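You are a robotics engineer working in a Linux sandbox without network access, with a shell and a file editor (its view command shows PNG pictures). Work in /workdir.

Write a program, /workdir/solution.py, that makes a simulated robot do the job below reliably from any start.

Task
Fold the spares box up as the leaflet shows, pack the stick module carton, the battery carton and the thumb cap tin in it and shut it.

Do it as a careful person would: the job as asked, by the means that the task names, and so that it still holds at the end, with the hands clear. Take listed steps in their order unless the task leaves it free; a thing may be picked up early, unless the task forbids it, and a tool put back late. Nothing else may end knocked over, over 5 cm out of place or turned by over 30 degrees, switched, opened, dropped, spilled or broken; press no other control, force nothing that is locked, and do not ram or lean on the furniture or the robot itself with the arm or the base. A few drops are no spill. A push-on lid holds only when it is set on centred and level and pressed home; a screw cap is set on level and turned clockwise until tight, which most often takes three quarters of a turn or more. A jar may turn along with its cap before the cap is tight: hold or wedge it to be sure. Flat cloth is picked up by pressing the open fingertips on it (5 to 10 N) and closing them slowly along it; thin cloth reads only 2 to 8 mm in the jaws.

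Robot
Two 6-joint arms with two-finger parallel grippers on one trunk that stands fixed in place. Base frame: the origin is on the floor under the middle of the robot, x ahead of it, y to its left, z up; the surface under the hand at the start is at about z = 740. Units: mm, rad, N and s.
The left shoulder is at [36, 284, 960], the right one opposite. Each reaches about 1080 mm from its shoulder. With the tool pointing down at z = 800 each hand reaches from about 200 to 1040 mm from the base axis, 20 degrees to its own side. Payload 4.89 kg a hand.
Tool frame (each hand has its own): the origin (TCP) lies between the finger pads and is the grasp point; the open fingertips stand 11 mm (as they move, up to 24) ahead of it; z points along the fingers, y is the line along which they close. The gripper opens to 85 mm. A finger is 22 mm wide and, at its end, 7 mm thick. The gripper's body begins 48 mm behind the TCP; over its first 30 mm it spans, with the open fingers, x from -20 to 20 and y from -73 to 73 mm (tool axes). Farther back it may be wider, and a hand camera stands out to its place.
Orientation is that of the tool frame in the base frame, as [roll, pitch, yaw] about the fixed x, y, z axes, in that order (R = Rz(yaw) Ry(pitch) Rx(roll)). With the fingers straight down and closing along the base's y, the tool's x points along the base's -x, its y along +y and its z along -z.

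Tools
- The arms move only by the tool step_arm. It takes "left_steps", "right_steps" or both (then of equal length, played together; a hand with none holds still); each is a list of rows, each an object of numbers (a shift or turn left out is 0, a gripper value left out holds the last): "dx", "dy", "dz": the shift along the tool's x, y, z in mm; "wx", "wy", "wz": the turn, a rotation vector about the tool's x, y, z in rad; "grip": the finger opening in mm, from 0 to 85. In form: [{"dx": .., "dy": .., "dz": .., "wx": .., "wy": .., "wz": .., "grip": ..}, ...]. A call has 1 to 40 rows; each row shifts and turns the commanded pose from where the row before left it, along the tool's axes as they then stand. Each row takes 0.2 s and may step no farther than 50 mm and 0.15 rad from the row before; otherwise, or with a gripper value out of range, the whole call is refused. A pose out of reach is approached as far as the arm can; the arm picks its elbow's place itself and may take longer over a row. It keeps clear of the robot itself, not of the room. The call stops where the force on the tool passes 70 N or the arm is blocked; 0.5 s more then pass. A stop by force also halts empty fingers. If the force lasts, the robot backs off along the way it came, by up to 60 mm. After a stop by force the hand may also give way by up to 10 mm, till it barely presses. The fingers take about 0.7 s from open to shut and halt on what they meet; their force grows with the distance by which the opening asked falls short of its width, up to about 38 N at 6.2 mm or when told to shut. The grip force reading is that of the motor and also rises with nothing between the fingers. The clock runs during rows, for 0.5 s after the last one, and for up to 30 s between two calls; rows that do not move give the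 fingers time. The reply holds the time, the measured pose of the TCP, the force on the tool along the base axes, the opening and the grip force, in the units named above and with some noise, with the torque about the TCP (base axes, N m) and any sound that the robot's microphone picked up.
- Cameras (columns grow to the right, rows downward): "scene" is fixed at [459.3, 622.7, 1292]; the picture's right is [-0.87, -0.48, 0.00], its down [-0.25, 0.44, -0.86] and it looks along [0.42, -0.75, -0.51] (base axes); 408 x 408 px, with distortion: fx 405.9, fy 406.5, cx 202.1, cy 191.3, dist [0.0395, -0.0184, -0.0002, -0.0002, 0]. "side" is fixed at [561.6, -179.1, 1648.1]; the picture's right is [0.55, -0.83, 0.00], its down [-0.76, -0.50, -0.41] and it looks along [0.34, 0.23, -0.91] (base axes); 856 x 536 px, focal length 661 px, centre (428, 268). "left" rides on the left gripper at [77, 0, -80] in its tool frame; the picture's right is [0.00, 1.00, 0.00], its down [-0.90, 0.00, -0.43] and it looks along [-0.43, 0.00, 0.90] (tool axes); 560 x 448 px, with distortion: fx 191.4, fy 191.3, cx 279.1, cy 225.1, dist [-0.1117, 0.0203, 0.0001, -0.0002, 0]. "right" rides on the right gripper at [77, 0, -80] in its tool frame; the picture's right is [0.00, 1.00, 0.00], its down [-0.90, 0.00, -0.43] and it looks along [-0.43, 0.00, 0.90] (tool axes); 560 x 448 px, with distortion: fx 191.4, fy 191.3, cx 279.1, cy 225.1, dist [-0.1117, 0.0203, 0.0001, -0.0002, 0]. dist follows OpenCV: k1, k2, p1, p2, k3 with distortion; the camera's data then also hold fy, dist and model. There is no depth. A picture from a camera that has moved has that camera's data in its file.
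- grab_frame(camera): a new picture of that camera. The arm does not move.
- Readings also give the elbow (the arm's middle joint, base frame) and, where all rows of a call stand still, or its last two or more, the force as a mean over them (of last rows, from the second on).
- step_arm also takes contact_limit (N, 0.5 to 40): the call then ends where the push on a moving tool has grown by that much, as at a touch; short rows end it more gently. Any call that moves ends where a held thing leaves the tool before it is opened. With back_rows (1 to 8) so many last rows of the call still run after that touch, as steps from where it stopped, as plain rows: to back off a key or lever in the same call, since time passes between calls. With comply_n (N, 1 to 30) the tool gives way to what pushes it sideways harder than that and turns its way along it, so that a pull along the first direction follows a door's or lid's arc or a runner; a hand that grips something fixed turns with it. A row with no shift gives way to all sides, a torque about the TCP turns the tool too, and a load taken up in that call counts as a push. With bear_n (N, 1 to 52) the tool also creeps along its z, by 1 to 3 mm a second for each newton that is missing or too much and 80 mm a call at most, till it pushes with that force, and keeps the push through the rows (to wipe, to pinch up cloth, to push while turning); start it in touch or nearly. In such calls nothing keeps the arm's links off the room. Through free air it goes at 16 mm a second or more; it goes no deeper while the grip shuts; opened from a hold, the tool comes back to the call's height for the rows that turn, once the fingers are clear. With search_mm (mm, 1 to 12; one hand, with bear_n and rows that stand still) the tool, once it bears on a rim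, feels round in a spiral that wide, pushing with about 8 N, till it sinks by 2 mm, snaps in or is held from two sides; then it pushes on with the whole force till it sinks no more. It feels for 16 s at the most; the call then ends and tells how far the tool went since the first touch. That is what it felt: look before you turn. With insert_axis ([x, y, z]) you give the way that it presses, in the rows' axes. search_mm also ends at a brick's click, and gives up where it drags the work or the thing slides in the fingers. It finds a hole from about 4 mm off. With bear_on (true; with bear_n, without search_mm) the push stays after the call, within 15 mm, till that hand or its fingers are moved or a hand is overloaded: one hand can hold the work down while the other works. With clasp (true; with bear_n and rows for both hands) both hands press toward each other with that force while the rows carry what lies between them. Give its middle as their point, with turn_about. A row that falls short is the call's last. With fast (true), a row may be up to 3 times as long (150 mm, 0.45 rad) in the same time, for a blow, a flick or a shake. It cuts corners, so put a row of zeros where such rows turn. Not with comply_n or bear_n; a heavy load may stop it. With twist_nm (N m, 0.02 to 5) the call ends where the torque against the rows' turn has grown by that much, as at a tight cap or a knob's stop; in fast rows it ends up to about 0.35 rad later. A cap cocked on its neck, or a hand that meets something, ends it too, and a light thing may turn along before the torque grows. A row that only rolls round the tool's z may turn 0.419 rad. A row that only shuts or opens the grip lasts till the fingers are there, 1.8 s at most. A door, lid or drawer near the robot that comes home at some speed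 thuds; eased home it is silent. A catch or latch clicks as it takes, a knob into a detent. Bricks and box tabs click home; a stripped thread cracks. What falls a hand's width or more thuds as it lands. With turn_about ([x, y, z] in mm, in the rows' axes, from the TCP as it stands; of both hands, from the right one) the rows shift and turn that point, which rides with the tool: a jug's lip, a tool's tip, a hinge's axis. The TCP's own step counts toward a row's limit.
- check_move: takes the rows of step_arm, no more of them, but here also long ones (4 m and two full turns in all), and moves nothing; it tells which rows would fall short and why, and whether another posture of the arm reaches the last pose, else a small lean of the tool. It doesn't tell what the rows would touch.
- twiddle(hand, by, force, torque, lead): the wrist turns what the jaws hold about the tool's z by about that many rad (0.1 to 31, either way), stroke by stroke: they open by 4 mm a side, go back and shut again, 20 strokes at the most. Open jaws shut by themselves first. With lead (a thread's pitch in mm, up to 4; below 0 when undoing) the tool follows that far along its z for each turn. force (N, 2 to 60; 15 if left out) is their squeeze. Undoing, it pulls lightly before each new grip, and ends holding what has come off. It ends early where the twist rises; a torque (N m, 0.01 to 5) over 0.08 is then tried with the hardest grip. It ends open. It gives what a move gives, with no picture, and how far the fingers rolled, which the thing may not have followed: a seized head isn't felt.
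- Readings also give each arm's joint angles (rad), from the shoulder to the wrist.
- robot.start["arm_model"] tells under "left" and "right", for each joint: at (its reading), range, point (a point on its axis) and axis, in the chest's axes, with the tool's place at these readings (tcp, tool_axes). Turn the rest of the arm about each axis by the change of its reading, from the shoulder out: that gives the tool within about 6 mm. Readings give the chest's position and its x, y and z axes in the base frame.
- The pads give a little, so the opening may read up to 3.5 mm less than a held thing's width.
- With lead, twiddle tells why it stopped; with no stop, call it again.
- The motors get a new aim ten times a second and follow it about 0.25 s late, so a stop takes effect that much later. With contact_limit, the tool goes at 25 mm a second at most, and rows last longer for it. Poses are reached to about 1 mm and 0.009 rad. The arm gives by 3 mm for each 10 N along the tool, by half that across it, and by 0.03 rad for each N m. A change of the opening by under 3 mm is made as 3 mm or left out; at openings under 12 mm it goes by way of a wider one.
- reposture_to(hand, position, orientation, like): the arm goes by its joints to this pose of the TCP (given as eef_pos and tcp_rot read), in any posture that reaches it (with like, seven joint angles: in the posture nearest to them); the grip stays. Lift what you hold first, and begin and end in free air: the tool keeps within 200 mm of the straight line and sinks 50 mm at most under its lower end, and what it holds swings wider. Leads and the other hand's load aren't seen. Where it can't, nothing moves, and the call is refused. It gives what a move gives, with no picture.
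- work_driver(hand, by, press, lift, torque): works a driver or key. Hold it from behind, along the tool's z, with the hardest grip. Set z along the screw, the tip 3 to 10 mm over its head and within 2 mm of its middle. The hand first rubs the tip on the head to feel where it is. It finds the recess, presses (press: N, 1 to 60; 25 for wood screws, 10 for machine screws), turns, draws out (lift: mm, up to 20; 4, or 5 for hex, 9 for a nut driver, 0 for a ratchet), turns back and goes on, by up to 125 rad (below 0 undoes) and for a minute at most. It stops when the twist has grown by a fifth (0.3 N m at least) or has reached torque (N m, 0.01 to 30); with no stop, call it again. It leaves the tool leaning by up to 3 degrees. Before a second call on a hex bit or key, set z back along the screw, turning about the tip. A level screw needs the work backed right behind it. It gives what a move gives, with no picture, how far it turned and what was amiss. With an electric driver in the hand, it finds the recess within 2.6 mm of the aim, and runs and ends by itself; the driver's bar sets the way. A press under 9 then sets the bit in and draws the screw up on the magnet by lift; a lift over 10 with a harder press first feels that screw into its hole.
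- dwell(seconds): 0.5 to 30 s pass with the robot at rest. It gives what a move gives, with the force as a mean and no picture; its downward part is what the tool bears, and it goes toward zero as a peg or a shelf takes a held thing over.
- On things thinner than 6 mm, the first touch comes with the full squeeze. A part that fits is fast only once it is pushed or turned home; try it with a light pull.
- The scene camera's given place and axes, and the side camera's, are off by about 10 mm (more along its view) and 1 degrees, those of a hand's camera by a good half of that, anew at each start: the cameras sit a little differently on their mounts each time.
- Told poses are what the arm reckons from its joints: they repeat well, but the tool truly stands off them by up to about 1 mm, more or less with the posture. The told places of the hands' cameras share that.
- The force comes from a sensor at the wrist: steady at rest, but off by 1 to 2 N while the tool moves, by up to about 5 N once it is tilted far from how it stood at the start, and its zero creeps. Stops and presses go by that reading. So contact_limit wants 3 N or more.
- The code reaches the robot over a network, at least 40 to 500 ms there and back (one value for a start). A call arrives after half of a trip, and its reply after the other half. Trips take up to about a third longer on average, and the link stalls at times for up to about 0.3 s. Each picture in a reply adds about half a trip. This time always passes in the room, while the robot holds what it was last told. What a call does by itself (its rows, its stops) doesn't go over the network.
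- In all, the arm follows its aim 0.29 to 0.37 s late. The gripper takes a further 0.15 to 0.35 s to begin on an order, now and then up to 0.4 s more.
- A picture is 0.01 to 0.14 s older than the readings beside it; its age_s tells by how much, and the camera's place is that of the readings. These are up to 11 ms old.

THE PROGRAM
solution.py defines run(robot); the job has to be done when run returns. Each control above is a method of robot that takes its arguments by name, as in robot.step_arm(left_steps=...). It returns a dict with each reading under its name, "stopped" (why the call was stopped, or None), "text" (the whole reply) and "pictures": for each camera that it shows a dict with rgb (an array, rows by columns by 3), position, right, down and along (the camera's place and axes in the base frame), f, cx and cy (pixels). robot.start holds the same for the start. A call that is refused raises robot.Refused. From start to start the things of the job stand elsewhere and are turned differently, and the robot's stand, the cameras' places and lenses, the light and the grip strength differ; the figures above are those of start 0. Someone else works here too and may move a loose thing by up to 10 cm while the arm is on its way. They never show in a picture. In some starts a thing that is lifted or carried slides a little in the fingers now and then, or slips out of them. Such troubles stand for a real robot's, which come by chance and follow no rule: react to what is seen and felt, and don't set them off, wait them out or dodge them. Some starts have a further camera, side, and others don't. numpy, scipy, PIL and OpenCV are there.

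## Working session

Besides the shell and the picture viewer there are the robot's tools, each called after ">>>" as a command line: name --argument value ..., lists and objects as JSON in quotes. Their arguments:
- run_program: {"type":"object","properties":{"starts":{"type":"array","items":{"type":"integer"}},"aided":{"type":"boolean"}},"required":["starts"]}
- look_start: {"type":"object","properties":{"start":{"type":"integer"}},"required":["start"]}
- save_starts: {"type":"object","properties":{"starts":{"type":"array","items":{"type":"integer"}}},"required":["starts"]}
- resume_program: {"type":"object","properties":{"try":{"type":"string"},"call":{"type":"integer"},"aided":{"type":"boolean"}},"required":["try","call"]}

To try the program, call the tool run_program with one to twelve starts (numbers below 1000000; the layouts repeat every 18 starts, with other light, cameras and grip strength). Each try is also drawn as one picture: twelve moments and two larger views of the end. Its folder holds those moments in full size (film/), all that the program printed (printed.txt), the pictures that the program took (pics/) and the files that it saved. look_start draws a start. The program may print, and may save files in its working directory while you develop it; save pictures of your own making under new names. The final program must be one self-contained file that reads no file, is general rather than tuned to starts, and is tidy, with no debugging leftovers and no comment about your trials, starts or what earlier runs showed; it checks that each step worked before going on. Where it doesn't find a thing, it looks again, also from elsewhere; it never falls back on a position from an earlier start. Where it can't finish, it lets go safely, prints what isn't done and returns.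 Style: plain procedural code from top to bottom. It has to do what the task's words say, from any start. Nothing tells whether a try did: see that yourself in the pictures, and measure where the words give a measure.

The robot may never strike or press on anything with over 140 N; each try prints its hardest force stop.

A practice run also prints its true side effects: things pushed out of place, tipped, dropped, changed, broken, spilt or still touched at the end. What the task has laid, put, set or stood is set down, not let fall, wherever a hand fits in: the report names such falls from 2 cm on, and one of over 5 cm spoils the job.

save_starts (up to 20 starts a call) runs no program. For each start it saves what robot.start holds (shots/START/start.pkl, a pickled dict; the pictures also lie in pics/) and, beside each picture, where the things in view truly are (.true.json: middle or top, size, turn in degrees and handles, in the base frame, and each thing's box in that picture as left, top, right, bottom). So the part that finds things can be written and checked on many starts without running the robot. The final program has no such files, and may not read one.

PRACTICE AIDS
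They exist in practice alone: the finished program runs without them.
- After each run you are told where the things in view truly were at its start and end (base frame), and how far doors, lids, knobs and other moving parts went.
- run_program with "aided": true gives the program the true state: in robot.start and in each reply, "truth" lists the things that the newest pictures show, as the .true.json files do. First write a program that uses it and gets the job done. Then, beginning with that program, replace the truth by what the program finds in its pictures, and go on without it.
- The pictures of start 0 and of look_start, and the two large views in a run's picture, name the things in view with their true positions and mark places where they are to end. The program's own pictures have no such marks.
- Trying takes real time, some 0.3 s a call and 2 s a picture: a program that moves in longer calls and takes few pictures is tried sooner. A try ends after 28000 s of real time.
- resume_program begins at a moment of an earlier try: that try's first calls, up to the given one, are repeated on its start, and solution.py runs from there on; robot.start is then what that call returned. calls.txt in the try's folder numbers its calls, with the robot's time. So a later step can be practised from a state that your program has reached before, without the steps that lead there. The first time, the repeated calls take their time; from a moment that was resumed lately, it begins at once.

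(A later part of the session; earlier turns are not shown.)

```bash
cd /workdir; cat src/d_fold.py
```

```text
# ---------------------------------------------------------------- folding

def look_from(s, u, *unsure):
    """Takes a hand over its own side of the box and measures the box around u."""
    go(s, [raised(s, 110)] + [aim((u + 55, 75 * s, 125), DOWN)] * 3)
    measure_box(s, *unsure)


def descend(s, waypoint):
    for _ in range(2):
        if go(s, [waypoint], contact_limit=9) == "done" or np.linalg.norm(measured(s)[0] - waypoint[0]) < 3:
            return
        go(s, [shifted(s, (0, 0, 10))])
    raise RuntimeError(f"something is in the way of the {HAND[s]} hand")


def box_is_at(place, within=5):
    return np.abs(place[:2] - S.box[:2]).max() < within and abs(wrap(place[2] - S.box[2])) < 2


def drag_blank(place):
    """Slides the flat blank to a place under two fingertips."""
    for _ in range(7):
        if box_is_at(place):
            return
        spot = {s: np.array([20.0, 108 * s, 0]) for s in BOTH}
        move({s: [raised(s, 60), aim(spot[s] + (0, 0, 60), DOWN, 0), aim(spot[s] + (0, 0, 5), DOWN, 0)]
              for s in BOTH})
        move({s: [aim(spot[s] + (-1, 0, -3), DOWN, 0)] for s in BOTH}, speed=25)
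        paths = {}
        for s in BOTH:
            gap = np.r_[place[:2], S.table] + rot("z", place[2]) @ spot[s] - to_base(spot[s])
            gap *= 1.08 + 2.5 / max(np.linalg.norm(gap), 2.5)
            paths[s] = [(S.aim[s][0] + gap, rot("z", wrap(place[2] - S.box[2])) @ S.aim[s][1], 0)]
        move(paths, speed=30, turn=0.25)
        S.box = np.array(place, float)
        move({s: [raised(s, 50)] + [aim((55, 130 * s, 125), DOWN, 0)] * 3 for s in BOTH})
        measure_box(-1)
    raise RuntimeError("the blank could not be slid to the table's edge")


def hold_and_look(s, u, v, look_u):
    """Pins a flat panel to the table with the closed fingers, and looks at the box with the other hand."""
    axes, edge = rot("x", -15 * s) @ sideways(s), fingertip(x=11)
    go(s, [raised(s, 95), aim((u, v, 75), axes, 0, edge), aim((u, v, 56), axes, 0, edge)])
    descend(s, aim((u, v, 7), axes, 0, edge))
    bear_down(s, 35)
    look_from(-s, look_u)
    if np.linalg.norm(where(s, edge)[:2] - (u, v)) > 14:
        raise RuntimeError("the box has been moved")


def let_go_of_panel(holder):
    step_aside(-holder)
    lift_off(holder)
    step_aside(holder)


def on_flap(flap, out, z, width, lean, up=0):
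    """The waypoint with the outer finger's pad at a distance out from a flap's hinge."""
    place = np.r_[flap.hinge + flap.outward * out, z]
    return aim(place, leaning(flap.outward, lean) @ flap.axes, width, fingertip(width, pad=flap.pad, up=up))


def lift_flap(s, flap):
    """Feels for the edge of a flat flap and levers it up to 45 degrees.

    Returns the felt offset of the hinge and the felt height of the table.
    """
    def at(out, z):
        return on_flap(flap, out, z, 85, 3)

    length, pad = flap.length, fingertip(85, pad=flap.pad)
    go(s, [raised(s, 80), at(length + 6, 50)])
    for _ in range(5):
        go(s, [at(length + 6, 12)] + [at(length + 6, 3)] * 3, settle=True)
        zero = force(s)
        push(s, (0, 0, -1), 4, zero, 4, 10)
        z = where(s, pad)[2]
        go(s, [at(length + 6, z - 1.2)])
        felt = push(s, np.r_[-flap.outward, 0], 13, zero, 9, 17)
        if felt < 9:
            go(s, [shifted(s, (0, 0, 8))])
            continue
        edge = (where(s, pad)[:2] - flap.hinge) @ flap.outward
        aimed = (to_box(S.aim[s][0] + S.aim[s][1] @ pad)[:2] - flap.hinge) @ flap.outward
        offset, z = edge + 1.6 - length, z - 0.4
        radius = aimed - offset
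        go(s, [at(offset + radius * cos(a), z + radius * sin(a))
               for a in (3, 6, 10, 14, 18, 23, 28, 33, 39, 45, 45)], speed=25)
        if np.linalg.norm(force(s) - zero) > 5:
            go(s, [at(offset + (length + 4) * cos(45), z + (length + 4) * sin(45)),
                   at(offset + length + 6, z + 25)], speed=60)
            return offset, z
        go(s, [at(length + 6, z + length * sin(45))])
    return 0, 0


def flap_edge(flap, angle, radius):
    """Where a flap's outer face lies at this angle and radius: out from the hinge, and height."""
    return radius * ray(angle) + CARD / 2 * (ray(angle - 90) + (0, 1))


def stand_flap(s, flap, angle, width, lean):
    """Pushes a flap from its present angle to upright with the pad, and returns the felt offsets."""
    offsets = np.array(lift_flap(s, flap) if angle < 14 else (0, 0))

    def at(place):
        return on_flap(flap, *(offsets + place), width, lean, 9)

    start = max(12, flap_edge(flap, angle - 8, flap.length)[1])
    clear = flap.length + 10
    over = [raised(s, 80), at((clear, 60))] if angle >= 14 else []
    go(s, over + [at((clear, start + 4))] * 2 + [at((clear - 2, start))], speed=60)
    go(s, [at(flap_edge(flap, a, flap.length) - (lead, 0))
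           for a, lead in ((16, 1), (24, 2.5), (32, 3), (40, 3), (50, 2), (62, 1), (75, 0), (87, 0))
           if a > angle - 10], speed=40)
    return offsets


def overfold(s, flap, angle, top):
    """Folds a flap far past upright, so that it springs back to about upright."""
    offsets = stand_flap(s, flap, angle, 30, 15)

    def at(place):
        return on_flap(flap, *(offsets + place), 30, 15, 9)

    def face(a):
        return at(flap_edge(flap, a, flap.length - 9))

    go(s, [at(flap_edge(flap, 90, flap.length))] + [face(a) for a in np.linspace(105, top, 5)], speed=40)
    call("dwell", seconds=4)
    go(s, [face(top - 20), face(top - 45), face(top - 70),
           at((18, flap.length - 5)), at((18, flap.length + 25))], speed=80)


def crease_pair(name, u, hinge, length, least):
    """Overfolds the left and the right one of a pair of flaps, each held down by the other hand."""
    for s in BOTH:
        if S.fold[name, s] >= least:
            continue
        flap = SimpleNamespace(hinge=np.array([u, s * hinge]), outward=np.array([0.0, s]),
                               length=length, axes=DOWN, pad=s)
        ears = [swings((ear, s), first=-45) for ear in ("front ear", "back ear") if name == "side"]
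        hold_and_look(-s, u * 0.93 + 5, -s * (hinge - 26.5), u * 0.8)
        for top in (143, 144, 146):
            overfold(s, flap, S.fold[name, s], top)
            look_from(s, u * 0.8, swings((name, s)), *ears)
            if S.fold[name, s] >= least:
                break
        else:
            raise RuntimeError(f"the {HAND[s]} {name} does not stand")
        let_go_of_panel(-s)


def fold_sides():
    get_ready()
    crease_pair("side", 0, SIDE_HINGE, SIDE_WIDTH, 76)


def fold_wings():
    get_ready()
    crease_pair("wing", 172, WING_HINGE, WING_WIDTH, 82)


def fold_ear(s, end):
    """Swings an ear in and squeezes it toward its side wall; it springs back to square."""
    def at(beyond, inside, z=14, width=42):
        place = (end * (EAR_HINGE + beyond), s * (SIDE_HINGE - inside), z)
        return aim(place, DOWN, width, fingertip(width, pad=-s))

    go(s, [raised(s, 95), at(34, -34, 70), at(34, -34)])
    go(s, [at(34, 5), at(28, 20), at(16, 28), at(-5, 29), at(-30, 28)], speed=50)
    go(s, [at(-36, 27, width=32), at(-39, 25.75, width=27)], speed=25)
    call("dwell", seconds=4)
    go(s, [at(-39, 33)] * 3, speed=30)
    go(s, [at(-25, 32), at(0, 32), at(18, 30), at(18, 30, 70)], speed=60)


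def fold_ears():
    get_ready()
    for s in BOTH:
        hold_and_look(-s, 5, -s * 55, 0)
        for ear, end in ((("front ear", s), -1), (("back ear", s), 1)):
            for _ in range(3):
                if S.fold[ear] < 78:
                    fold_ear(s, end)
                    S.fold[ear] = 88
                    look_from(s, 0, swings(ear, first=-45))
            if S.fold[ear] < 78:
                raise RuntimeError(f"the {HAND[s]} {ear[0]} does not stay in")
        let_go_of_panel(-s)


def brace(s):
    """Pins the floor with one finger while the other holds the side wall upright."""
    axes, pad = backwards(20), fingertip(76, x=11, pad=-s)
    go(s, [raised(s, 110), aim((30, 140 * s, 110), sideways(s), 76), aim((25, 103 * s, 75), axes, 76, pad)])
    go(s, [aim((25, 103 * s, 8), axes, 76, pad), aim((25, s * (SIDE_HINGE + CARD / 2), 8), axes, 76, pad)],
       speed=60)
    bear_down(s, 50)


def front_ray(angle):
    return ray(180 - angle)


def on_front(wall, radius, gap=0):
    """The place (u, z) on the front wall's outer face at this fold angle."""
    return (FRONT_HINGE, CARD / 2) + front_ray(wall) * radius + front_ray(wall - 90) * (CARD / 2 + gap)


def on_inner(wall, roll, radius, gap=0):
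    """The place (u, z) on the inner wall's outer face, with the wall top's and its own fold adding up to roll."""
    corner = on_front(wall, FRONT_HEIGHT, -CARD / 2) + front_ray(wall + min(roll / 2, 64)) * TOP_WIDTH
    return corner + front_ray(wall + roll) * radius + front_ray(wall + roll - 90) * (CARD / 2 + gap)


def roll_front(s):
    """Raises the overhanging front panel from below and rolls it over the ears into the tray."""
    def at(place, lean, x, up=0):
        axes = rot("x", -s * np.interp(lean, [0, 30], [18, 0])) @ rot("y", -lean) @ DOWN
        return aim((place[0], 22 * s, place[1]), axes, 0, (x, 7 * s, reach(0) - up))

    def rolling(wall, roll, lean, radius):
        slant = max(180 - wall - roll - lean, 0)
        gap = min(22 * cos(slant), INNER_HEIGHT - radius) * sin(slant) / cos(slant)
        return at(on_inner(wall, roll, radius, gap), lean, 11)

    go(s, [raised(s, 110, 0), aim((-120, 150 * s, 90), DOWN, 0), at((-172, 70), 35, -11, 14)]
       + [at((-168, 0), 35, -11, 14)] * 3, settle=True)
    go(s, [at(on_front(a, r, -CARD / 2), 35, -11, 14)
           for a, r in ((0, 92), (5, 90), (15, 89), (30, 88), (45, 87), (60, 86))]
       + [at(on_front(78, 78, -CARD / 2), 38, -11), rolling(84, 16, 45, 21), rolling(89, 26, 50, 28),
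          rolling(90, 45, 52, 33)], speed=50)
    zero = force(s)
    for stage in (((62, 42, 33), (80, 28, 33)), ((95, 14, 33), (110, 4, 32)), ((125, 0, 31), (140, -2, 30)),
                  ((155, -4, 29), (170, -5, 27)), ((180, -5, 26),), ((188, -5, 25),)):
        go(s, [rolling(90, *pose) for pose in stage for _ in range(2)], speed=25)
        if np.linalg.norm(force(s) - zero) > (25 if stage[0][0] < 180 else 14):
            break
    call("dwell", seconds=5)
    go(s, [shifted(s, (14, 0, 0))], speed=30)
    lift_off(s, 60)


def pinch_front(s):
    """Stands the rolled front wall up between the fingers and closes it, with the tabs over their slots."""
    def at(place, lean, width, back=0):
        axes = rot("y", -lean) @ sideways(s)
        return aim(np.array([place[0], 45 * s, place[1]]) - back * axes[:, 2], axes, width, fingertip(width, pad=-s))

    start = on_front(42, 32, 3)
    go(s, [raised(s, 110, 37), aim((-130, 90 * s, 110), sideways(s), 37), at(start, 66, 37, 55), at(start, 66, 37, 25)])
    go(s, [at(start, 66, 37)] + [at(on_front(wall, radius), lean, 37) for wall, radius, lean in (
        (52, 34, 56), (70, 34, 38), (88, 32, 20), (90, 26, 10), (90, 18, 3), (90, 10, 0))], speed=30)
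    for width, radius in ((31, 9), (25, 9), (19, 11), (13, 13)):
        go(s, [at(on_front(90, radius), 0, width)] * 3, speed=40)
    go(s, [aim((-58.4, 45 * s, 15), sideways(s), 0, fingertip(9))] * 5)
    return 7 < opening(s) < 11.5


def slide_box(s, place):
    """Slides the box, which this hand pinches, to a place."""
    position, axes = S.aim[s]
    arm, path = to_box(position), []
    change = np.r_[place[:2] - S.box[:2], wrap(place[2] - S.box[2])]
    for part in np.linspace(0, 1, 2 + int(abs(change[2]) / 15))[1:]:
        x, y, yaw = S.box + part * change
        path.append((np.r_[x, y, S.table] + rot("z", yaw) @ arm, rot("z", part * change[2]) @ axes, None))
    go(s, path + path[-1:] * 2, speed=60, turn=0.4)
    S.box = S.box + change


def press_tabs_home(s):
    """Presses the wall top until the tabs click in; the other hand draws the wall down with it and lets go."""
    axes, edge = rot("x", -15 * s) @ sideways(s), fingertip(x=11)
    go(s, [raised(s, 110, 0), aim((-57, 52 * s, 85), axes, 0, edge), aim((-57, 52 * s, 52), axes, 0, edge)])
    bear_down(s, 46)
    go(-s, [shifted(-s, (0, 0, -9))] * 4, speed=15)
    wait(-s, 5, 30)
    call("dwell", seconds=2)
    lift_off(-s, 60)
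    lift_off(s, 30)
    step_aside(-s, 110)
    step_aside(s, 110)


def lock_front():
    """Rolls the front wall over the ears and clicks its tabs into the floor."""
    if S.fold["front", 0] > 82:
        return
    get_ready()
    hold_and_look(1, 5, 55, 0)
    brace(-1)
    lift_off(1)
    step_aside(1)
    if S.fold["top", 0] + S.fold["inner", 0] < 60:
        roll_front(1)
    pinched = pinch_front(1)
    if not pinched:
        wait(1, 5, 66)
        go(1, [shifted(1, (-25, 0, 10)), shifted(1, (-45, 0, 70))], speed=60)
        step_aside(1, 110)
    lift_off(-1, 60)
    go(-1, [aim((20, -160, 85), sideways(-1))])
    if pinched:
        slide_box(1, S.work + (52, 0, 0))
        press_tabs_home(-1)
        S.fold.update({**LOCKED, ("side", 1): 90, ("side", -1): 90})
    look_from(-1, 0, [LOCKED] + UNLOCKED)
    if S.fold["front", 0] < 82:
        raise RuntimeError("the front wall's tabs are not locked")


def grip_side(s, lean=0):
    """Pinches the top of a side wall, with the wrist leaning toward the front."""
    place, axes = np.array([-15, s * (SIDE_HINGE + 29 * cos(S.fold["side", s])), 29]), rot("y", -lean) @ DOWN
    go(s, [raised(s, 110, 24), aim(place + (0, 0, 55), axes, 24), aim(place + (0, 0, 28), axes, 24)])
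    descend(s, aim(place, axes, 24))
    wait(s, 4, 0)
    if opening(s) < 0.8:
        raise RuntimeError("the side wall is not between the fingers")


def free_side(s):
    wait(s, 3, 24)
    go(s, [raised(s, 110)])


def carry_box(s, place):
    """Slides the tray to a place by a side wall."""
    for _ in range(4):
        grip_side(s)
        slide_box(s, place)
        free_side(s)
        look_at_tray(s)
        if box_is_at(place, 8):
            return
    raise RuntimeError("the box could not be slid to its place")


def look_at_tray(s):
    go(s, [raised(s, 110)] + [aim((20, 60 * s, 135), DOWN)] * 3)
    measure_box(s)


def get_ready():
    """Brings the box to the place of work and clears the space around it."""
    step_aside(1, 120, 175)
    look_at_tray(-1)
    standing = [s for s in (-1, 1) if S.fold["side", s] > 70]
    if not standing:
        drag_blank(S.work)
    elif not box_is_at(S.work, 8):
        step_aside(-standing[0], 120, 175)
        carry_box(standing[0], S.work)
    make_room()


def look_at_lid(s):
    go(s, [raised(s, 110), aim((0, 130 * s, 265), DOWN, None, LENS)]
       + [aim((45, 110 * s, 265), rot("y", -12) @ DOWN, None, LENS)] * 3)
    measure_box(s, swings(("back", 0), ("lid", 0), last=66), swings(("flap", 0), last=60))


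def on_lid(back, lid, radius, above=CARD / 2):
    """The place (u, z) on the lid's outer face at these fold angles."""
    return (BACK_HINGE, CARD / 2) + BACK_HEIGHT * ray(back) + radius * ray(back + lid) + above * ray(back + lid - 90)


def raise_back():
    """Creases the lid flap, pinches it and swings the lid and the back wall up by it.

    The flap is folded no farther than square: its spring is what holds the lid shut.
    """
    flap = SimpleNamespace(hinge=np.array([TUCK_HINGE, 30]), outward=np.array([1.0, 0]),
                           length=TUCK_LENGTH, axes=sideways(1), pad=1)

    def at(angle, width, back_off=0, ahead=0):
        lean = 0.85 * angle
        place = on_lid(angle, 0, LID_LENGTH + 0.15 * min(angle, 10), 0) + (18 + back_off) * ray(lean + 90)
        axes = rot("y", -lean) @ rot("x", -min(angle / 2, 10)) @ sideways(1)
        return aim((place[0] + ahead, 30, place[1]), axes, width, fingertip(width))

    if S.fold["back", 0] > 22:
        return
    get_ready()
    hold_and_look(-1, 135, -50, 140)
    stand_flap(1, flap, S.fold["flap", 0], 60, 3)
    go(1, [at(0, 40, ahead=-15), at(0, 20, ahead=-6), at(0, 12, ahead=-2)], speed=25)
    go(1, [at(0, 0)] * 4)
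    if opening(1) < 0.8:
        raise RuntimeError("the lid flap is not between the fingers")
    lift_off(-1)
    step_aside(-1)
    grip_side(-1, 30)
    go(1, [at(a, 0) for a in (10, 25, 40, 55, 70, 82, 92, 101)], speed=60)
    call("dwell", seconds=4)
    go(1, [at(a, 0) for a in (88, 76, 66)], speed=80)
    wait(1, 2, 45)
    go(1, [at(66, 45, 50)])
    S.fold.update({("back", 0): 45, ("lid", 0): 10, ("flap", 0): 49})
    step_aside(1, 210)
    free_side(-1)
    look_at_lid(-1)
    if S.fold["back", 0] < 22:
        raise RuntimeError("the back wall is not raised")


def shut_lid():
    """Swings the lid down with the left hand while the right one steers its flap in."""
    lean, width = 34, 66
    axes, pad = rot("y", lean) @ sideways(1), fingertip(width, pad=-1)

    def behind(place):
        return aim((place[0], 0, place[1]), axes, width, pad - (0, 7, 0))

    def astride(ajar):
        """One finger is on the lid, the other one behind the back wall."""
        ahead = width * cos(lean) - 3.5
        return aim((BACK_HINGE - ahead, 0, BACK_HEIGHT + CARD + ahead * sin(ajar) / cos(ajar)), axes, width, pad)

    def in_front(u, z, tilt=0, x=-11):
        return aim((u, 0, z), rot("y", -tilt) @ DOWN, 0, fingertip(x=x))

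    # The right hand holds the box by the outer edge of the wall top.
    hold = [in_front(-64, RIM + 3.6, 30, -4)] + [in_front(-61.8, RIM - 5.4, 30, -4)] * 3
    go(-1, [raised(-1, 110, 0), in_front(-90, 85, 30, -4), hold[0]])
    zero = force(-1)
    go(-1, hold, speed=25)
    if (force(-1) - zero)[2] < 3:
        raise RuntimeError("the front wall is not under the fingers")

    # The left hand swings the back wall upright and the lid over, wings first.
    back, lid = S.fold["back", 0], S.fold["lid", 0]
    start = on_lid(back, lid, 96, 16)
    go(1, [raised(1, 210), behind((start[0] + 25, 190)), behind(start + (15, 35)), behind(start)])
    go(1, [behind(on_lid(a, max(lid, 5), 99)) for a in (48, 62, 75, 88) if a > back], speed=60)
    go(1, [behind(on_lid(89, a, r)) for a, r in ((12, 96), (25, 88), (35, 80), (46, 72), (56, 64)) if a > lid]
       + [astride(28), astride(24)], speed=40)
    call("dwell", seconds=3)

    # The right hand pushes the flap's edge in behind the wall and guides it down.
    go(-1, [in_front(-63, RIM + 5.6, 30), in_front(-72, RIM + 4.6, 22), in_front(-80, RIM + 2.6)], speed=40)
    go(-1, [in_front(u, RIM + 2.6) for u in (-70, -64, -57, -50, -50)], speed=15)
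    zero = force(1)
    go(1, [astride(ajar) for ajar in (18, 12, 6, 6)], speed=15)
    entered = (force(1) - zero)[2] < 7
    if entered:
        go(-1, [in_front(-62, RIM + 4.6), in_front(-95, 70, 15)], speed=40)
        go(1, [shifted(1, (6, 0, 5)), shifted(1, (10, 0, 45))], speed=40)
        go(1, [aim((-20, 0, RIM + 30), sideways(1), 0)] * 3)
        go(1, [aim((-20, 0, RIM + 0.5), sideways(1), 0)] * 2, speed=20)
        call("dwell", seconds=4)
        go(1, [shifted(1, (0, 0, 15))], speed=20)
        S.fold.update(SHUT)
    else:
        go(1, [astride(25)], speed=20)
        go(-1, [in_front(-80, RIM + 2.6), in_front(-72, RIM + 4.6, 22)] + hold, speed=40)
        go(1, [behind(on_lid(*pose)) for pose in ((89, 56, 64), (85, 46, 80), (45, 40, 99))], speed=60)
        S.fold.update({("back", 0): 50, ("lid", 0): 42})
        lift_off(-1, 30)
    go(1, [shifted(1, (50, 0, 40)), aim((190, 0, 170), sideways(1), 0)])


def is_shut():
    return S.fold["back", 0] > 80 and abs(S.fold["back", 0] + S.fold["lid", 0] - 180) < 5


def turn_and_shut():
    """Turns the box side-on to the robot, so that the arms work from its front and back, and shuts it."""
    if is_shut():
        return
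    place = S.work + (77, -10, 90)
    step_aside(1, 210, 280)
    go(1, [(np.r_[place[:2] + (30, 280), S.table + 210], DOWN, 0)])
    look_at_tray(-1)
    if not box_is_at(place, 15):
        carry_box(-1, place)
    shut_lid()
    go(-1, [raised(-1, 110)] + [aim((-170, 0, 150), rot("y", -25) @ DOWN, None, LENS)] * 3)
    measure_box(-1, swings(("back", 0), ("lid", 0), first=6, last=99))
    if not is_shut():
        raise RuntimeError("the lid does not stay shut")
```

```bash
cd /workdir; cat src/c_items.py src/e_pack.py src/f_run.py
```

```text
# ---------------------------------------------------------------- seeing the table and the items

def on_plane(view, pixels, height):
    """The points at a height over the table that these pixels show."""
    place, axes = camera(view)
    flat = cv2.undistortPoints((np.reshape(pixels, (-1, 1, 2)) - view.centre) / view.focal, np.eye(3), np.array(view.dist))
    rays = np.c_[flat[:, 0], np.ones(len(flat))] @ axes.T
    return place + rays * (S.table + height - place[2]) / np.minimum(rays[:, 2:], -0.01)


def tint_of(view):
    """Each pixel's log(B/R) and log(G/R), balanced by the wood and the card, and which pixels show those."""
    light = cv2.GaussianBlur(view.light, (0, 0), 0.6)
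    tint = light[..., [2, 1]] - light[..., :1]
    lit = light.max(2) > 3.9
    warm = lit & (tint[..., 0] < np.percentile(tint[lit, 0], 85) - 0.25)
    return tint - np.median(tint[warm], 0) - (0.5, 0.19), warm


def table_edges(views):
    """The x of the table's front edge and the y of its left edge: where the wood ends."""
    x, y = np.mgrid[480:900, -250:560]
    points = np.stack([x, y, np.full(x.shape, S.table)], -1)
    front, left = 0, 0
    for view in views:
        pixels = project(view, points)
        wood = sample(tint_of(view)[0][..., 0] < -0.27, pixels).astype(float)
        clear = ndimage.minimum_filter(sample(view.clear, pixels), 9)
        front += (ndimage.gaussian_filter1d(wood, 2, 0, 1) * clear).sum(1)
        left -= (ndimage.gaussian_filter1d(wood, 2, 1, 1) * clear).sum(0)
    return x[front.argmax(), 0], y[0, left.argmax()]


def colour_patches(view, item):
    """The outlines of the patches that have a carton's colour."""
    tint, _ = tint_of(view)
    hue = np.degrees(np.arctan2(tint[..., 1], tint[..., 0]))
    mask = (hue > item.hue[0]) & (hue < item.hue[1]) & (np.linalg.norm(tint, axis=2) > 0.3)
    mask = cv2.morphologyEx(mask.astype(np.uint8), cv2.MORPH_OPEN, np.ones((3, 3)))
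    outlines = cv2.findContours(mask, cv2.RETR_EXTERNAL, cv2.CHAIN_APPROX_SIMPLE)[0]
    return [outline[:, 0].astype(float) for outline in outlines if cv2.contourArea(outline) > 30]


def fit_carton(view, item, outline):
    """Lays a carton on an outline; returns how far it is off, in pixels, and its pose.

    The outline may lie a little inside the true one and may lack the shaded sides.
    """
    length, width, height = item.size
    top = np.array([(i * length / 2, j * width / 2, height) for i in BOTH for j in BOTH])
    directions = ray(np.arange(0, 360, 10))
    extent = (outline @ directions).max(0)
    middle = on_plane(view, (outline.min(0) + outline.max(0)) / 2, height - 3)[0]

    def misfit(values):
        x, y, yaw, margin, shade = values
        corners = top @ rot("z", yaw).T + (x, y, S.table)
        corners = np.vstack([corners, corners - (0, 0, height * np.clip(1 - shade, 0, 1))])
        return np.r_[(project(view, corners) @ directions).max(0) - margin - extent, 4 * (margin - 1.2), 2 * shade]

    best = min((least_squares(misfit, np.r_[middle[:2], yaw, 1.2, 0.2], loss="soft_l1", max_nfev=15)
                for yaw in range(0, 180, 30)), key=lambda result: result.cost)
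    return np.abs(best.fun).mean(), best.x[:3]


def find_carton(view, item):
    fits = [fit_carton(view, item, outline) for outline in colour_patches(view, item)]
    fits = [(error, pose) for error, pose in fits
            if error < 0.95 and 0 < pose[0] - S.front < DEPTH and 0 < S.left - pose[1] < BREADTH]
    return min(fits, key=lambda found: found[0])[1] if fits else None


def find_tin(view, item):
    """Looks for the tin's lid: an orange label inside a pale rim."""
    x, y = np.mgrid[S.front:S.front + DEPTH, S.left - BREADTH:S.left]
    pixels = project(view, np.stack([x, y, np.full(x.shape, S.table + item.size[2])], -1))
    tint, warm = tint_of(view)
    orange = -tint[..., 1] * np.exp(view.light[..., 0] - np.median(view.light[warm, 0]))
    plane = np.maximum(cv2.remap(orange.astype(np.float32), pixels.astype(np.float32), None, cv2.INTER_LINEAR), 0.12)

    def ring(radius):
        return np.array([np.roll(plane, np.rint(radius * ray(a)).astype(int), (0, 1)) for a in range(0, 360, 20)])

    contrast = np.sort(ring(17) - ring(23), 0)[2:10].mean(0)
    best = contrast.argmax()
    return np.array([x.flat[best], y.flat[best], 0.0]) if contrast.max() > 0.09 else None


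def see_items(s, names):
    """Updates the poses of those of the items that a hand's camera shows on the table, and names them."""
    view = take_view(s)
    poses = {name: (find_tin if ITEMS[name].round else find_carton)(view, ITEMS[name]) for name in names}
    seen = {name: pose for name, pose in poses.items() if pose is not None}
    S.item.update(seen)
    return list(seen)


# ---------------------------------------------------------------- packing

def item_place(name):
    """The middle of an item's underside, in the box's frame."""
    u, v, _ = to_box(np.r_[S.item[name][:2], 0])
    return np.array([u, v, CARD if abs(u) < 62 and abs(v) < 87 else 0])


def hand_for(name):
    return 1 if item_place(name)[1] > 0 else -1


def find_items(names):
    """Looks for items from both sides of the box, and from other places while one is missing."""
    missing = set(names)
    for u, left, right, height, lean in ((60, 170, -170, 280, 25), (-30, 280, 0, 235, 0), (150, 230, -230, 300, 15),
                                         (-20, 130, -130, 300, 0), (110, 120, -120, 330, 35)):
        for s in BOTH:
            step_aside(s, 150)
        move({s: [aim((u, v, height), rot("y", -lean) @ DOWN, 0, LENS)] * 3 for s, v in zip(BOTH, (left, right))})
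        for s in BOTH:
            missing -= set(see_items(s, sorted(missing)))
            if not missing:
                return
    raise RuntimeError("the " + " and the ".join(sorted(missing)) + " could not be found")


def grasp_at(s, name, lean):
    """The tool's axes and the span between the fingers for taking an item with this lean."""
    x, y, yaw = S.item[name]
    length, width, _ = ITEMS[name].size
    bearing = np.degrees(np.arctan2(y - s * SHOULDER[1], x - SHOULDER[0]))
    if ITEMS[name].round:
        turn, span = bearing if lean else S.box[2] - 90 * s, length
    elif not lean:
        turn, span = wrap(yaw - 90 + 55 * s, 180) - 55 * s, length
    elif abs(wrap(yaw - 90 - bearing, 180)) < 50:
        turn, span = bearing + wrap(yaw - 90 - bearing, 180), length
    else:
        turn, span = bearing + wrap(yaw - bearing, 180), width
    return rot("z", turn - S.box[2]) @ rot("y", -lean) @ DOWN, span


def least_lean(s, name):
    """The smallest lean of the tool at which the arm reaches an item with something to spare."""
    for lean, spare in ((0, 20), (15, 15), (25, 8), (32, 3), (40, 0)):
        if reaches(s, aim(item_place(name) + (spare, 0, 8), grasp_at(s, name, lean)[0])):
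            return lean
    raise RuntimeError(f"the {name} is out of reach")


def via_lane(s, goal, height):
    """Waypoints to a goal by way of the lane beside the box, with the TCP at this height there."""
    above, axes, _ = raised(s, height)
    start, end = to_box(above), to_box(goal[0])
    lane = s * max(s * start[1], s * end[1], 175)
    return [(above, axes, None), (to_base((min(start[0], 250), lane, start[2])), axes, None),
            (to_base((min(end[0], 250), lane, max(end[2], height))), goal[1], goal[2]), goal]


def pick(name):
    """Takes an item, looking at it again just before; returns the grasp."""
    for _ in range(6):
        s = hand_for(name)
        step_aside(-s, 110, 230)
        lean, expected = least_lean(s, name), item_place(name)

        def at(back):
            axes, span = grasp_at(s, name, lean)
            room = 12 if expected[2] else 24
            return aim(item_place(name) + (0, 0, 8) - back * axes[:, 2], axes, span + room, fingertip(span))

        go(s, via_lane(s, at(85), 120) + [at(85)] * 2)
        if not see_items(s, [name]):
            find_items([name])
            continue
        if np.linalg.norm(item_place(name) - expected) > 12:
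            continue
        axes, span = grasp_at(s, name, lean)
        go(s, [at(60), at(28), at(28)], speed=80)
        if go(s, [at(0)], contact_limit=7) == "done":
            wait(s, 4, span - 8)
            if -5 < opening(s) - span < 3:
                S.carried = s
                grasp = SimpleNamespace(hand=s, axes=axes, lean=lean, span=span, point=fingertip(span))
                if go(s, [shifted(s, (0, 0, 28))] * 2, speed=60) == "done" and holds(grasp):
                    return grasp
                S.carried = None
        wait(s, 3, span + 20)
        go(s, [raised(s, 100)])
        see_items(s, [name])
    raise RuntimeError(f"the {name} could not be picked up")


def holds(grasp):
    return opening(grasp.hand) > grasp.span - 5


def set_down(grasp, u, v, floor, axes):
    """Lowers the held item until it touches, and lets go if that is about where the floor is."""
    s = grasp.hand
    go(s, [aim((u, v, floor + 17), axes, None, grasp.point)], speed=45, contact_limit=6)
    go(s, [aim((u, v, floor - 2), axes, None, grasp.point)], speed=10, contact_limit=3.5)
    landed = where(s, grasp.point)[2] < floor + 18
    if landed:
        S.carried = None
        wait(s, 3, grasp.span + 12)
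        go(s, [shifted(s, -60 * axes[:, 2])], speed=80)
    return landed


def free_spot(s, name):
    """A place beside the box that is clear of the other items and of the folding."""
    others = [item_place(other) for other in S.item if other != name]
    spots = [np.array([u, v * s, 0]) for u, v in ((200, 190), (170, 190), (225, 190), (140, 205), (110, 212))]
    return max(spots, key=lambda spot: min([90] + [np.linalg.norm(spot - other) for other in others]))


def park(name, grasp):
    """Sets the held item down beside the box, where an upright hand can take it."""
    s = grasp.hand
    u, v, _ = free_spot(s, name)
    goal = aim((u, v, 36), grasp.axes, None, grasp.point)
    if go(s, via_lane(s, goal, goal[0][2] - S.table), speed=100) == "done" and holds(grasp):
        set_down(grasp, u, v, 0, grasp.axes)
        S.item[name][:2] = to_base((u, v, 0))[:2]
    S.carried = None
    go(s, [raised(s, 110, grasp.span + 20)])
    if not see_items(s, [name]):
        find_items([name])


def lies_aside(name):
    u, v, _ = item_place(name)
    return u < 260 and abs(v) > (195 if u < 135 else 165)


def make_room():
    """Moves the items that lie in the way of the folding, or far off, to the side of the box."""
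    find_items(ITEMS)
    for name in ITEMS:
        for _ in range(3):
            if not lies_aside(name):
                park(name, pick(name))
        if not lies_aside(name):
            raise RuntimeError(f"the {name} could not be moved beside the box")
    for s in BOTH:
        step_aside(s, 120, 175)
    move({s: [aim((40, 175 * s, 120), DOWN)] for s in BOTH})


def is_packed(name):
    return np.abs(item_place(name)[:2] - ITEMS[name].slot).max() < 9


def pack(name):
    """Puts an item in its place in the box and looks whether it lies there."""
    u, v = ITEMS[name].slot
    for _ in range(5):
        grasp = pick(name)
        s = grasp.hand
        if grasp.lean:
            park(name, grasp)
            continue

        def at(across, height):
            return aim((u, across, height + 8), sideways(s), None, grasp.point)

        if item_place(name)[2]:
            path = [raised(s, 85)]
        else:
            path = via_lane(s, at(175 * s, 28), 54) + [at(135 * s, 28), at(128 * s, 58)]
        landed = False
        if go(s, path + [at(v, 58)] * 3, speed=100) == "done":
            measure_box(s)
            if go(s, [at(v, 55)] * 2, speed=40) == "done" and holds(grasp):
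                landed = set_down(grasp, u, v, CARD, sideways(s))
                if not landed:
                    go(s, [at(v, 70), at(175 * s, 70)], speed=80)
                    grasp.axes = sideways(s)
                    park(name, grasp)
        S.carried = None
        go(s, [raised(s, 110, grasp.span + 12), at(v, 95), at(v, 95)])
        if not see_items(s, [name]):
            find_items([name])
        if landed and is_packed(name):
            return
    raise RuntimeError(f"the {name} is not in its place in the box")


def pack_items():
    find_items(ITEMS)
    for name in ITEMS:
        if not is_packed(name):
            pack(name)


# ---------------------------------------------------------------- the job

def survey(x, y):
    """The views of both hands from high over a place on the table."""
    move({s: [raised(s, 230)] + [(np.array([x, y + 140 * s, S.table + 230]), DOWN, 0)] * 3 for s in BOTH})
    return [with_cues(take_view(s)) for s in BOTH]


def circle_blank():
    """Three views of the blank from each hand, with the hand turned another way in each."""
    aside = {s: [(np.array([620, S.box[1] + 270 * s, S.table + 190]), DOWN, 0)] for s in BOTH}
    move(aside)
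    views = []
    for s in BOTH:
        for yaw in (0, -75, 75):
            axes, shoulder = rot("z", yaw) @ DOWN, SHOULDER * (1, s)
            arm = (to_base((25, 0, 0)) - axes @ (50, 0, 0))[:2] - shoulder
            go(s, [(np.r_[shoulder + arm * min(1, 800 / np.linalg.norm(arm)), S.table + 175], axes, 0)] * 3)
            views.append(with_cues(take_view(s)))
        go(s, aside[s])
    return views


def feel_table():
    """Finds the table's height by a touch on the blank."""
    s = 1 if S.box[1] > 0 else -1
    go(s, [aim((0, 60 * s, 120), DOWN, 0)] + [aim((0, 60 * s, 30), DOWN, 0)] * 3)
    zero = force(s)
    if go(s, [shifted(s, (0, 0, -60))], speed=12, contact_limit=5) != "touched":
        raise RuntimeError("the table could not be felt")
    push(s, (0, 0, -1), 6, zero, 0.5, 6)
    S.table += where(s)[2] - CARD - 0.5
    step_aside(s, 120)


def find_blank():
    """Finds the flat blank, the table's height and edges, and how the cameras sit on the hands."""
    for x, y in STATIONS:
        S.mount = {s: np.zeros(6) for s in BOTH}
        overview = survey(x, y)
        poses = [(find_pose(view, np.array([x + 50.0, y, 0]), S.fold, 210, 49), view) for view in overview]
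        S.box = max(poses, key=lambda pair: clarity(pair[1], pair[0], S.fold))[0]
        views = circle_blank()
        if calibrate(views, S.box):
            feel_table()
            calibrate(views, S.box)
            S.front, S.left = table_edges(overview)
            S.work = np.array([S.front + 37, np.clip(S.left - 270, -20, 120), 0.0])
            return
    raise RuntimeError("the blank could not be found")


def find_box():
    """Looks for the box afresh, taking no fold for granted."""
    unsure = [swings((name, s), first=-45 * ("ear" in name))
              for name in ("side", "front ear", "back ear", "wing") for s in BOTH]
    unsure += [[LOCKED] + UNLOCKED, swings(("back", 0), ("lid", 0), last=99), swings(("flap", 0), last=60)]
    for x, y in STATIONS:
        if any([see_box(view, unsure) for view in survey(x, y)]):
            return
    raise RuntimeError("the box could not be found")


def let_go():
    """Sets down what is carried and takes the hands up and out; the one that holds the box down goes last."""
    S.aim = {s: measured(s) for s in BOTH}
    for s in sorted(BOTH, key=lambda hand: force(hand)[2]):
        if S.carried == s:
            S.carried = None
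            go(s, [shifted(s, (0, 0, S.table + 15 - S.aim[s][0][2]))], contact_limit=4)
        if opening(s) > 0.8 and S.aim[s][0][2] < S.table + 170:
            wait(s, 4, min(opening(s) + 14, 85))
        position, axes = S.aim[s]
        go(s, [(position - 50 * axes[:, 2], axes, None)], speed=60)
        step_aside(s, 210, 230)


STATIONS = (720, 30), (660, 160), (660, -100)
STEPS = {
    "find the blank": find_blank,
    "fold up the sides": fold_sides,
    "fold in the ears": fold_ears,
    "lock the front wall": lock_front,
    "fold the lid's wings": fold_wings,
    "raise the back wall": raise_back,
    "pack the cartons and the tin": pack_items,
    "shut the lid": turn_and_shut,
}


def carry_out(name):
    """Does a step; after trouble it lets go, looks afresh and tries again. Tells whether the step is done."""
    for attempt in range(4):
        try:
            if attempt:
                let_go()
            if attempt and S.work is not None:
                find_box()
            STEPS[name]()
            return True
        except (RuntimeError, S.robot.Refused) as trouble:
            print(f"Trouble with the step '{name}': {trouble}")
    return False


def run(robot):
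    S.robot, S.now = robot, robot.start
    S.aim = {s: measured(s) for s in BOTH}
    S.table, S.box, S.fold = TABLE_ABOUT, np.zeros(3), dict.fromkeys(MODEL.keys[1:], 0.0)
    S.item, S.carried, S.work = {}, None, None
    left_to_do = list(STEPS)
    while left_to_do and carry_out(left_to_do[0]):
        left_to_do.pop(0)
    try:
        let_go()
    except (RuntimeError, robot.Refused) as trouble:
        print(f"The hands could not be taken clear: {trouble}")
    print("Not done: " + ", ".join(left_to_do) if left_to_do else "The box is folded, packed and shut.")
```

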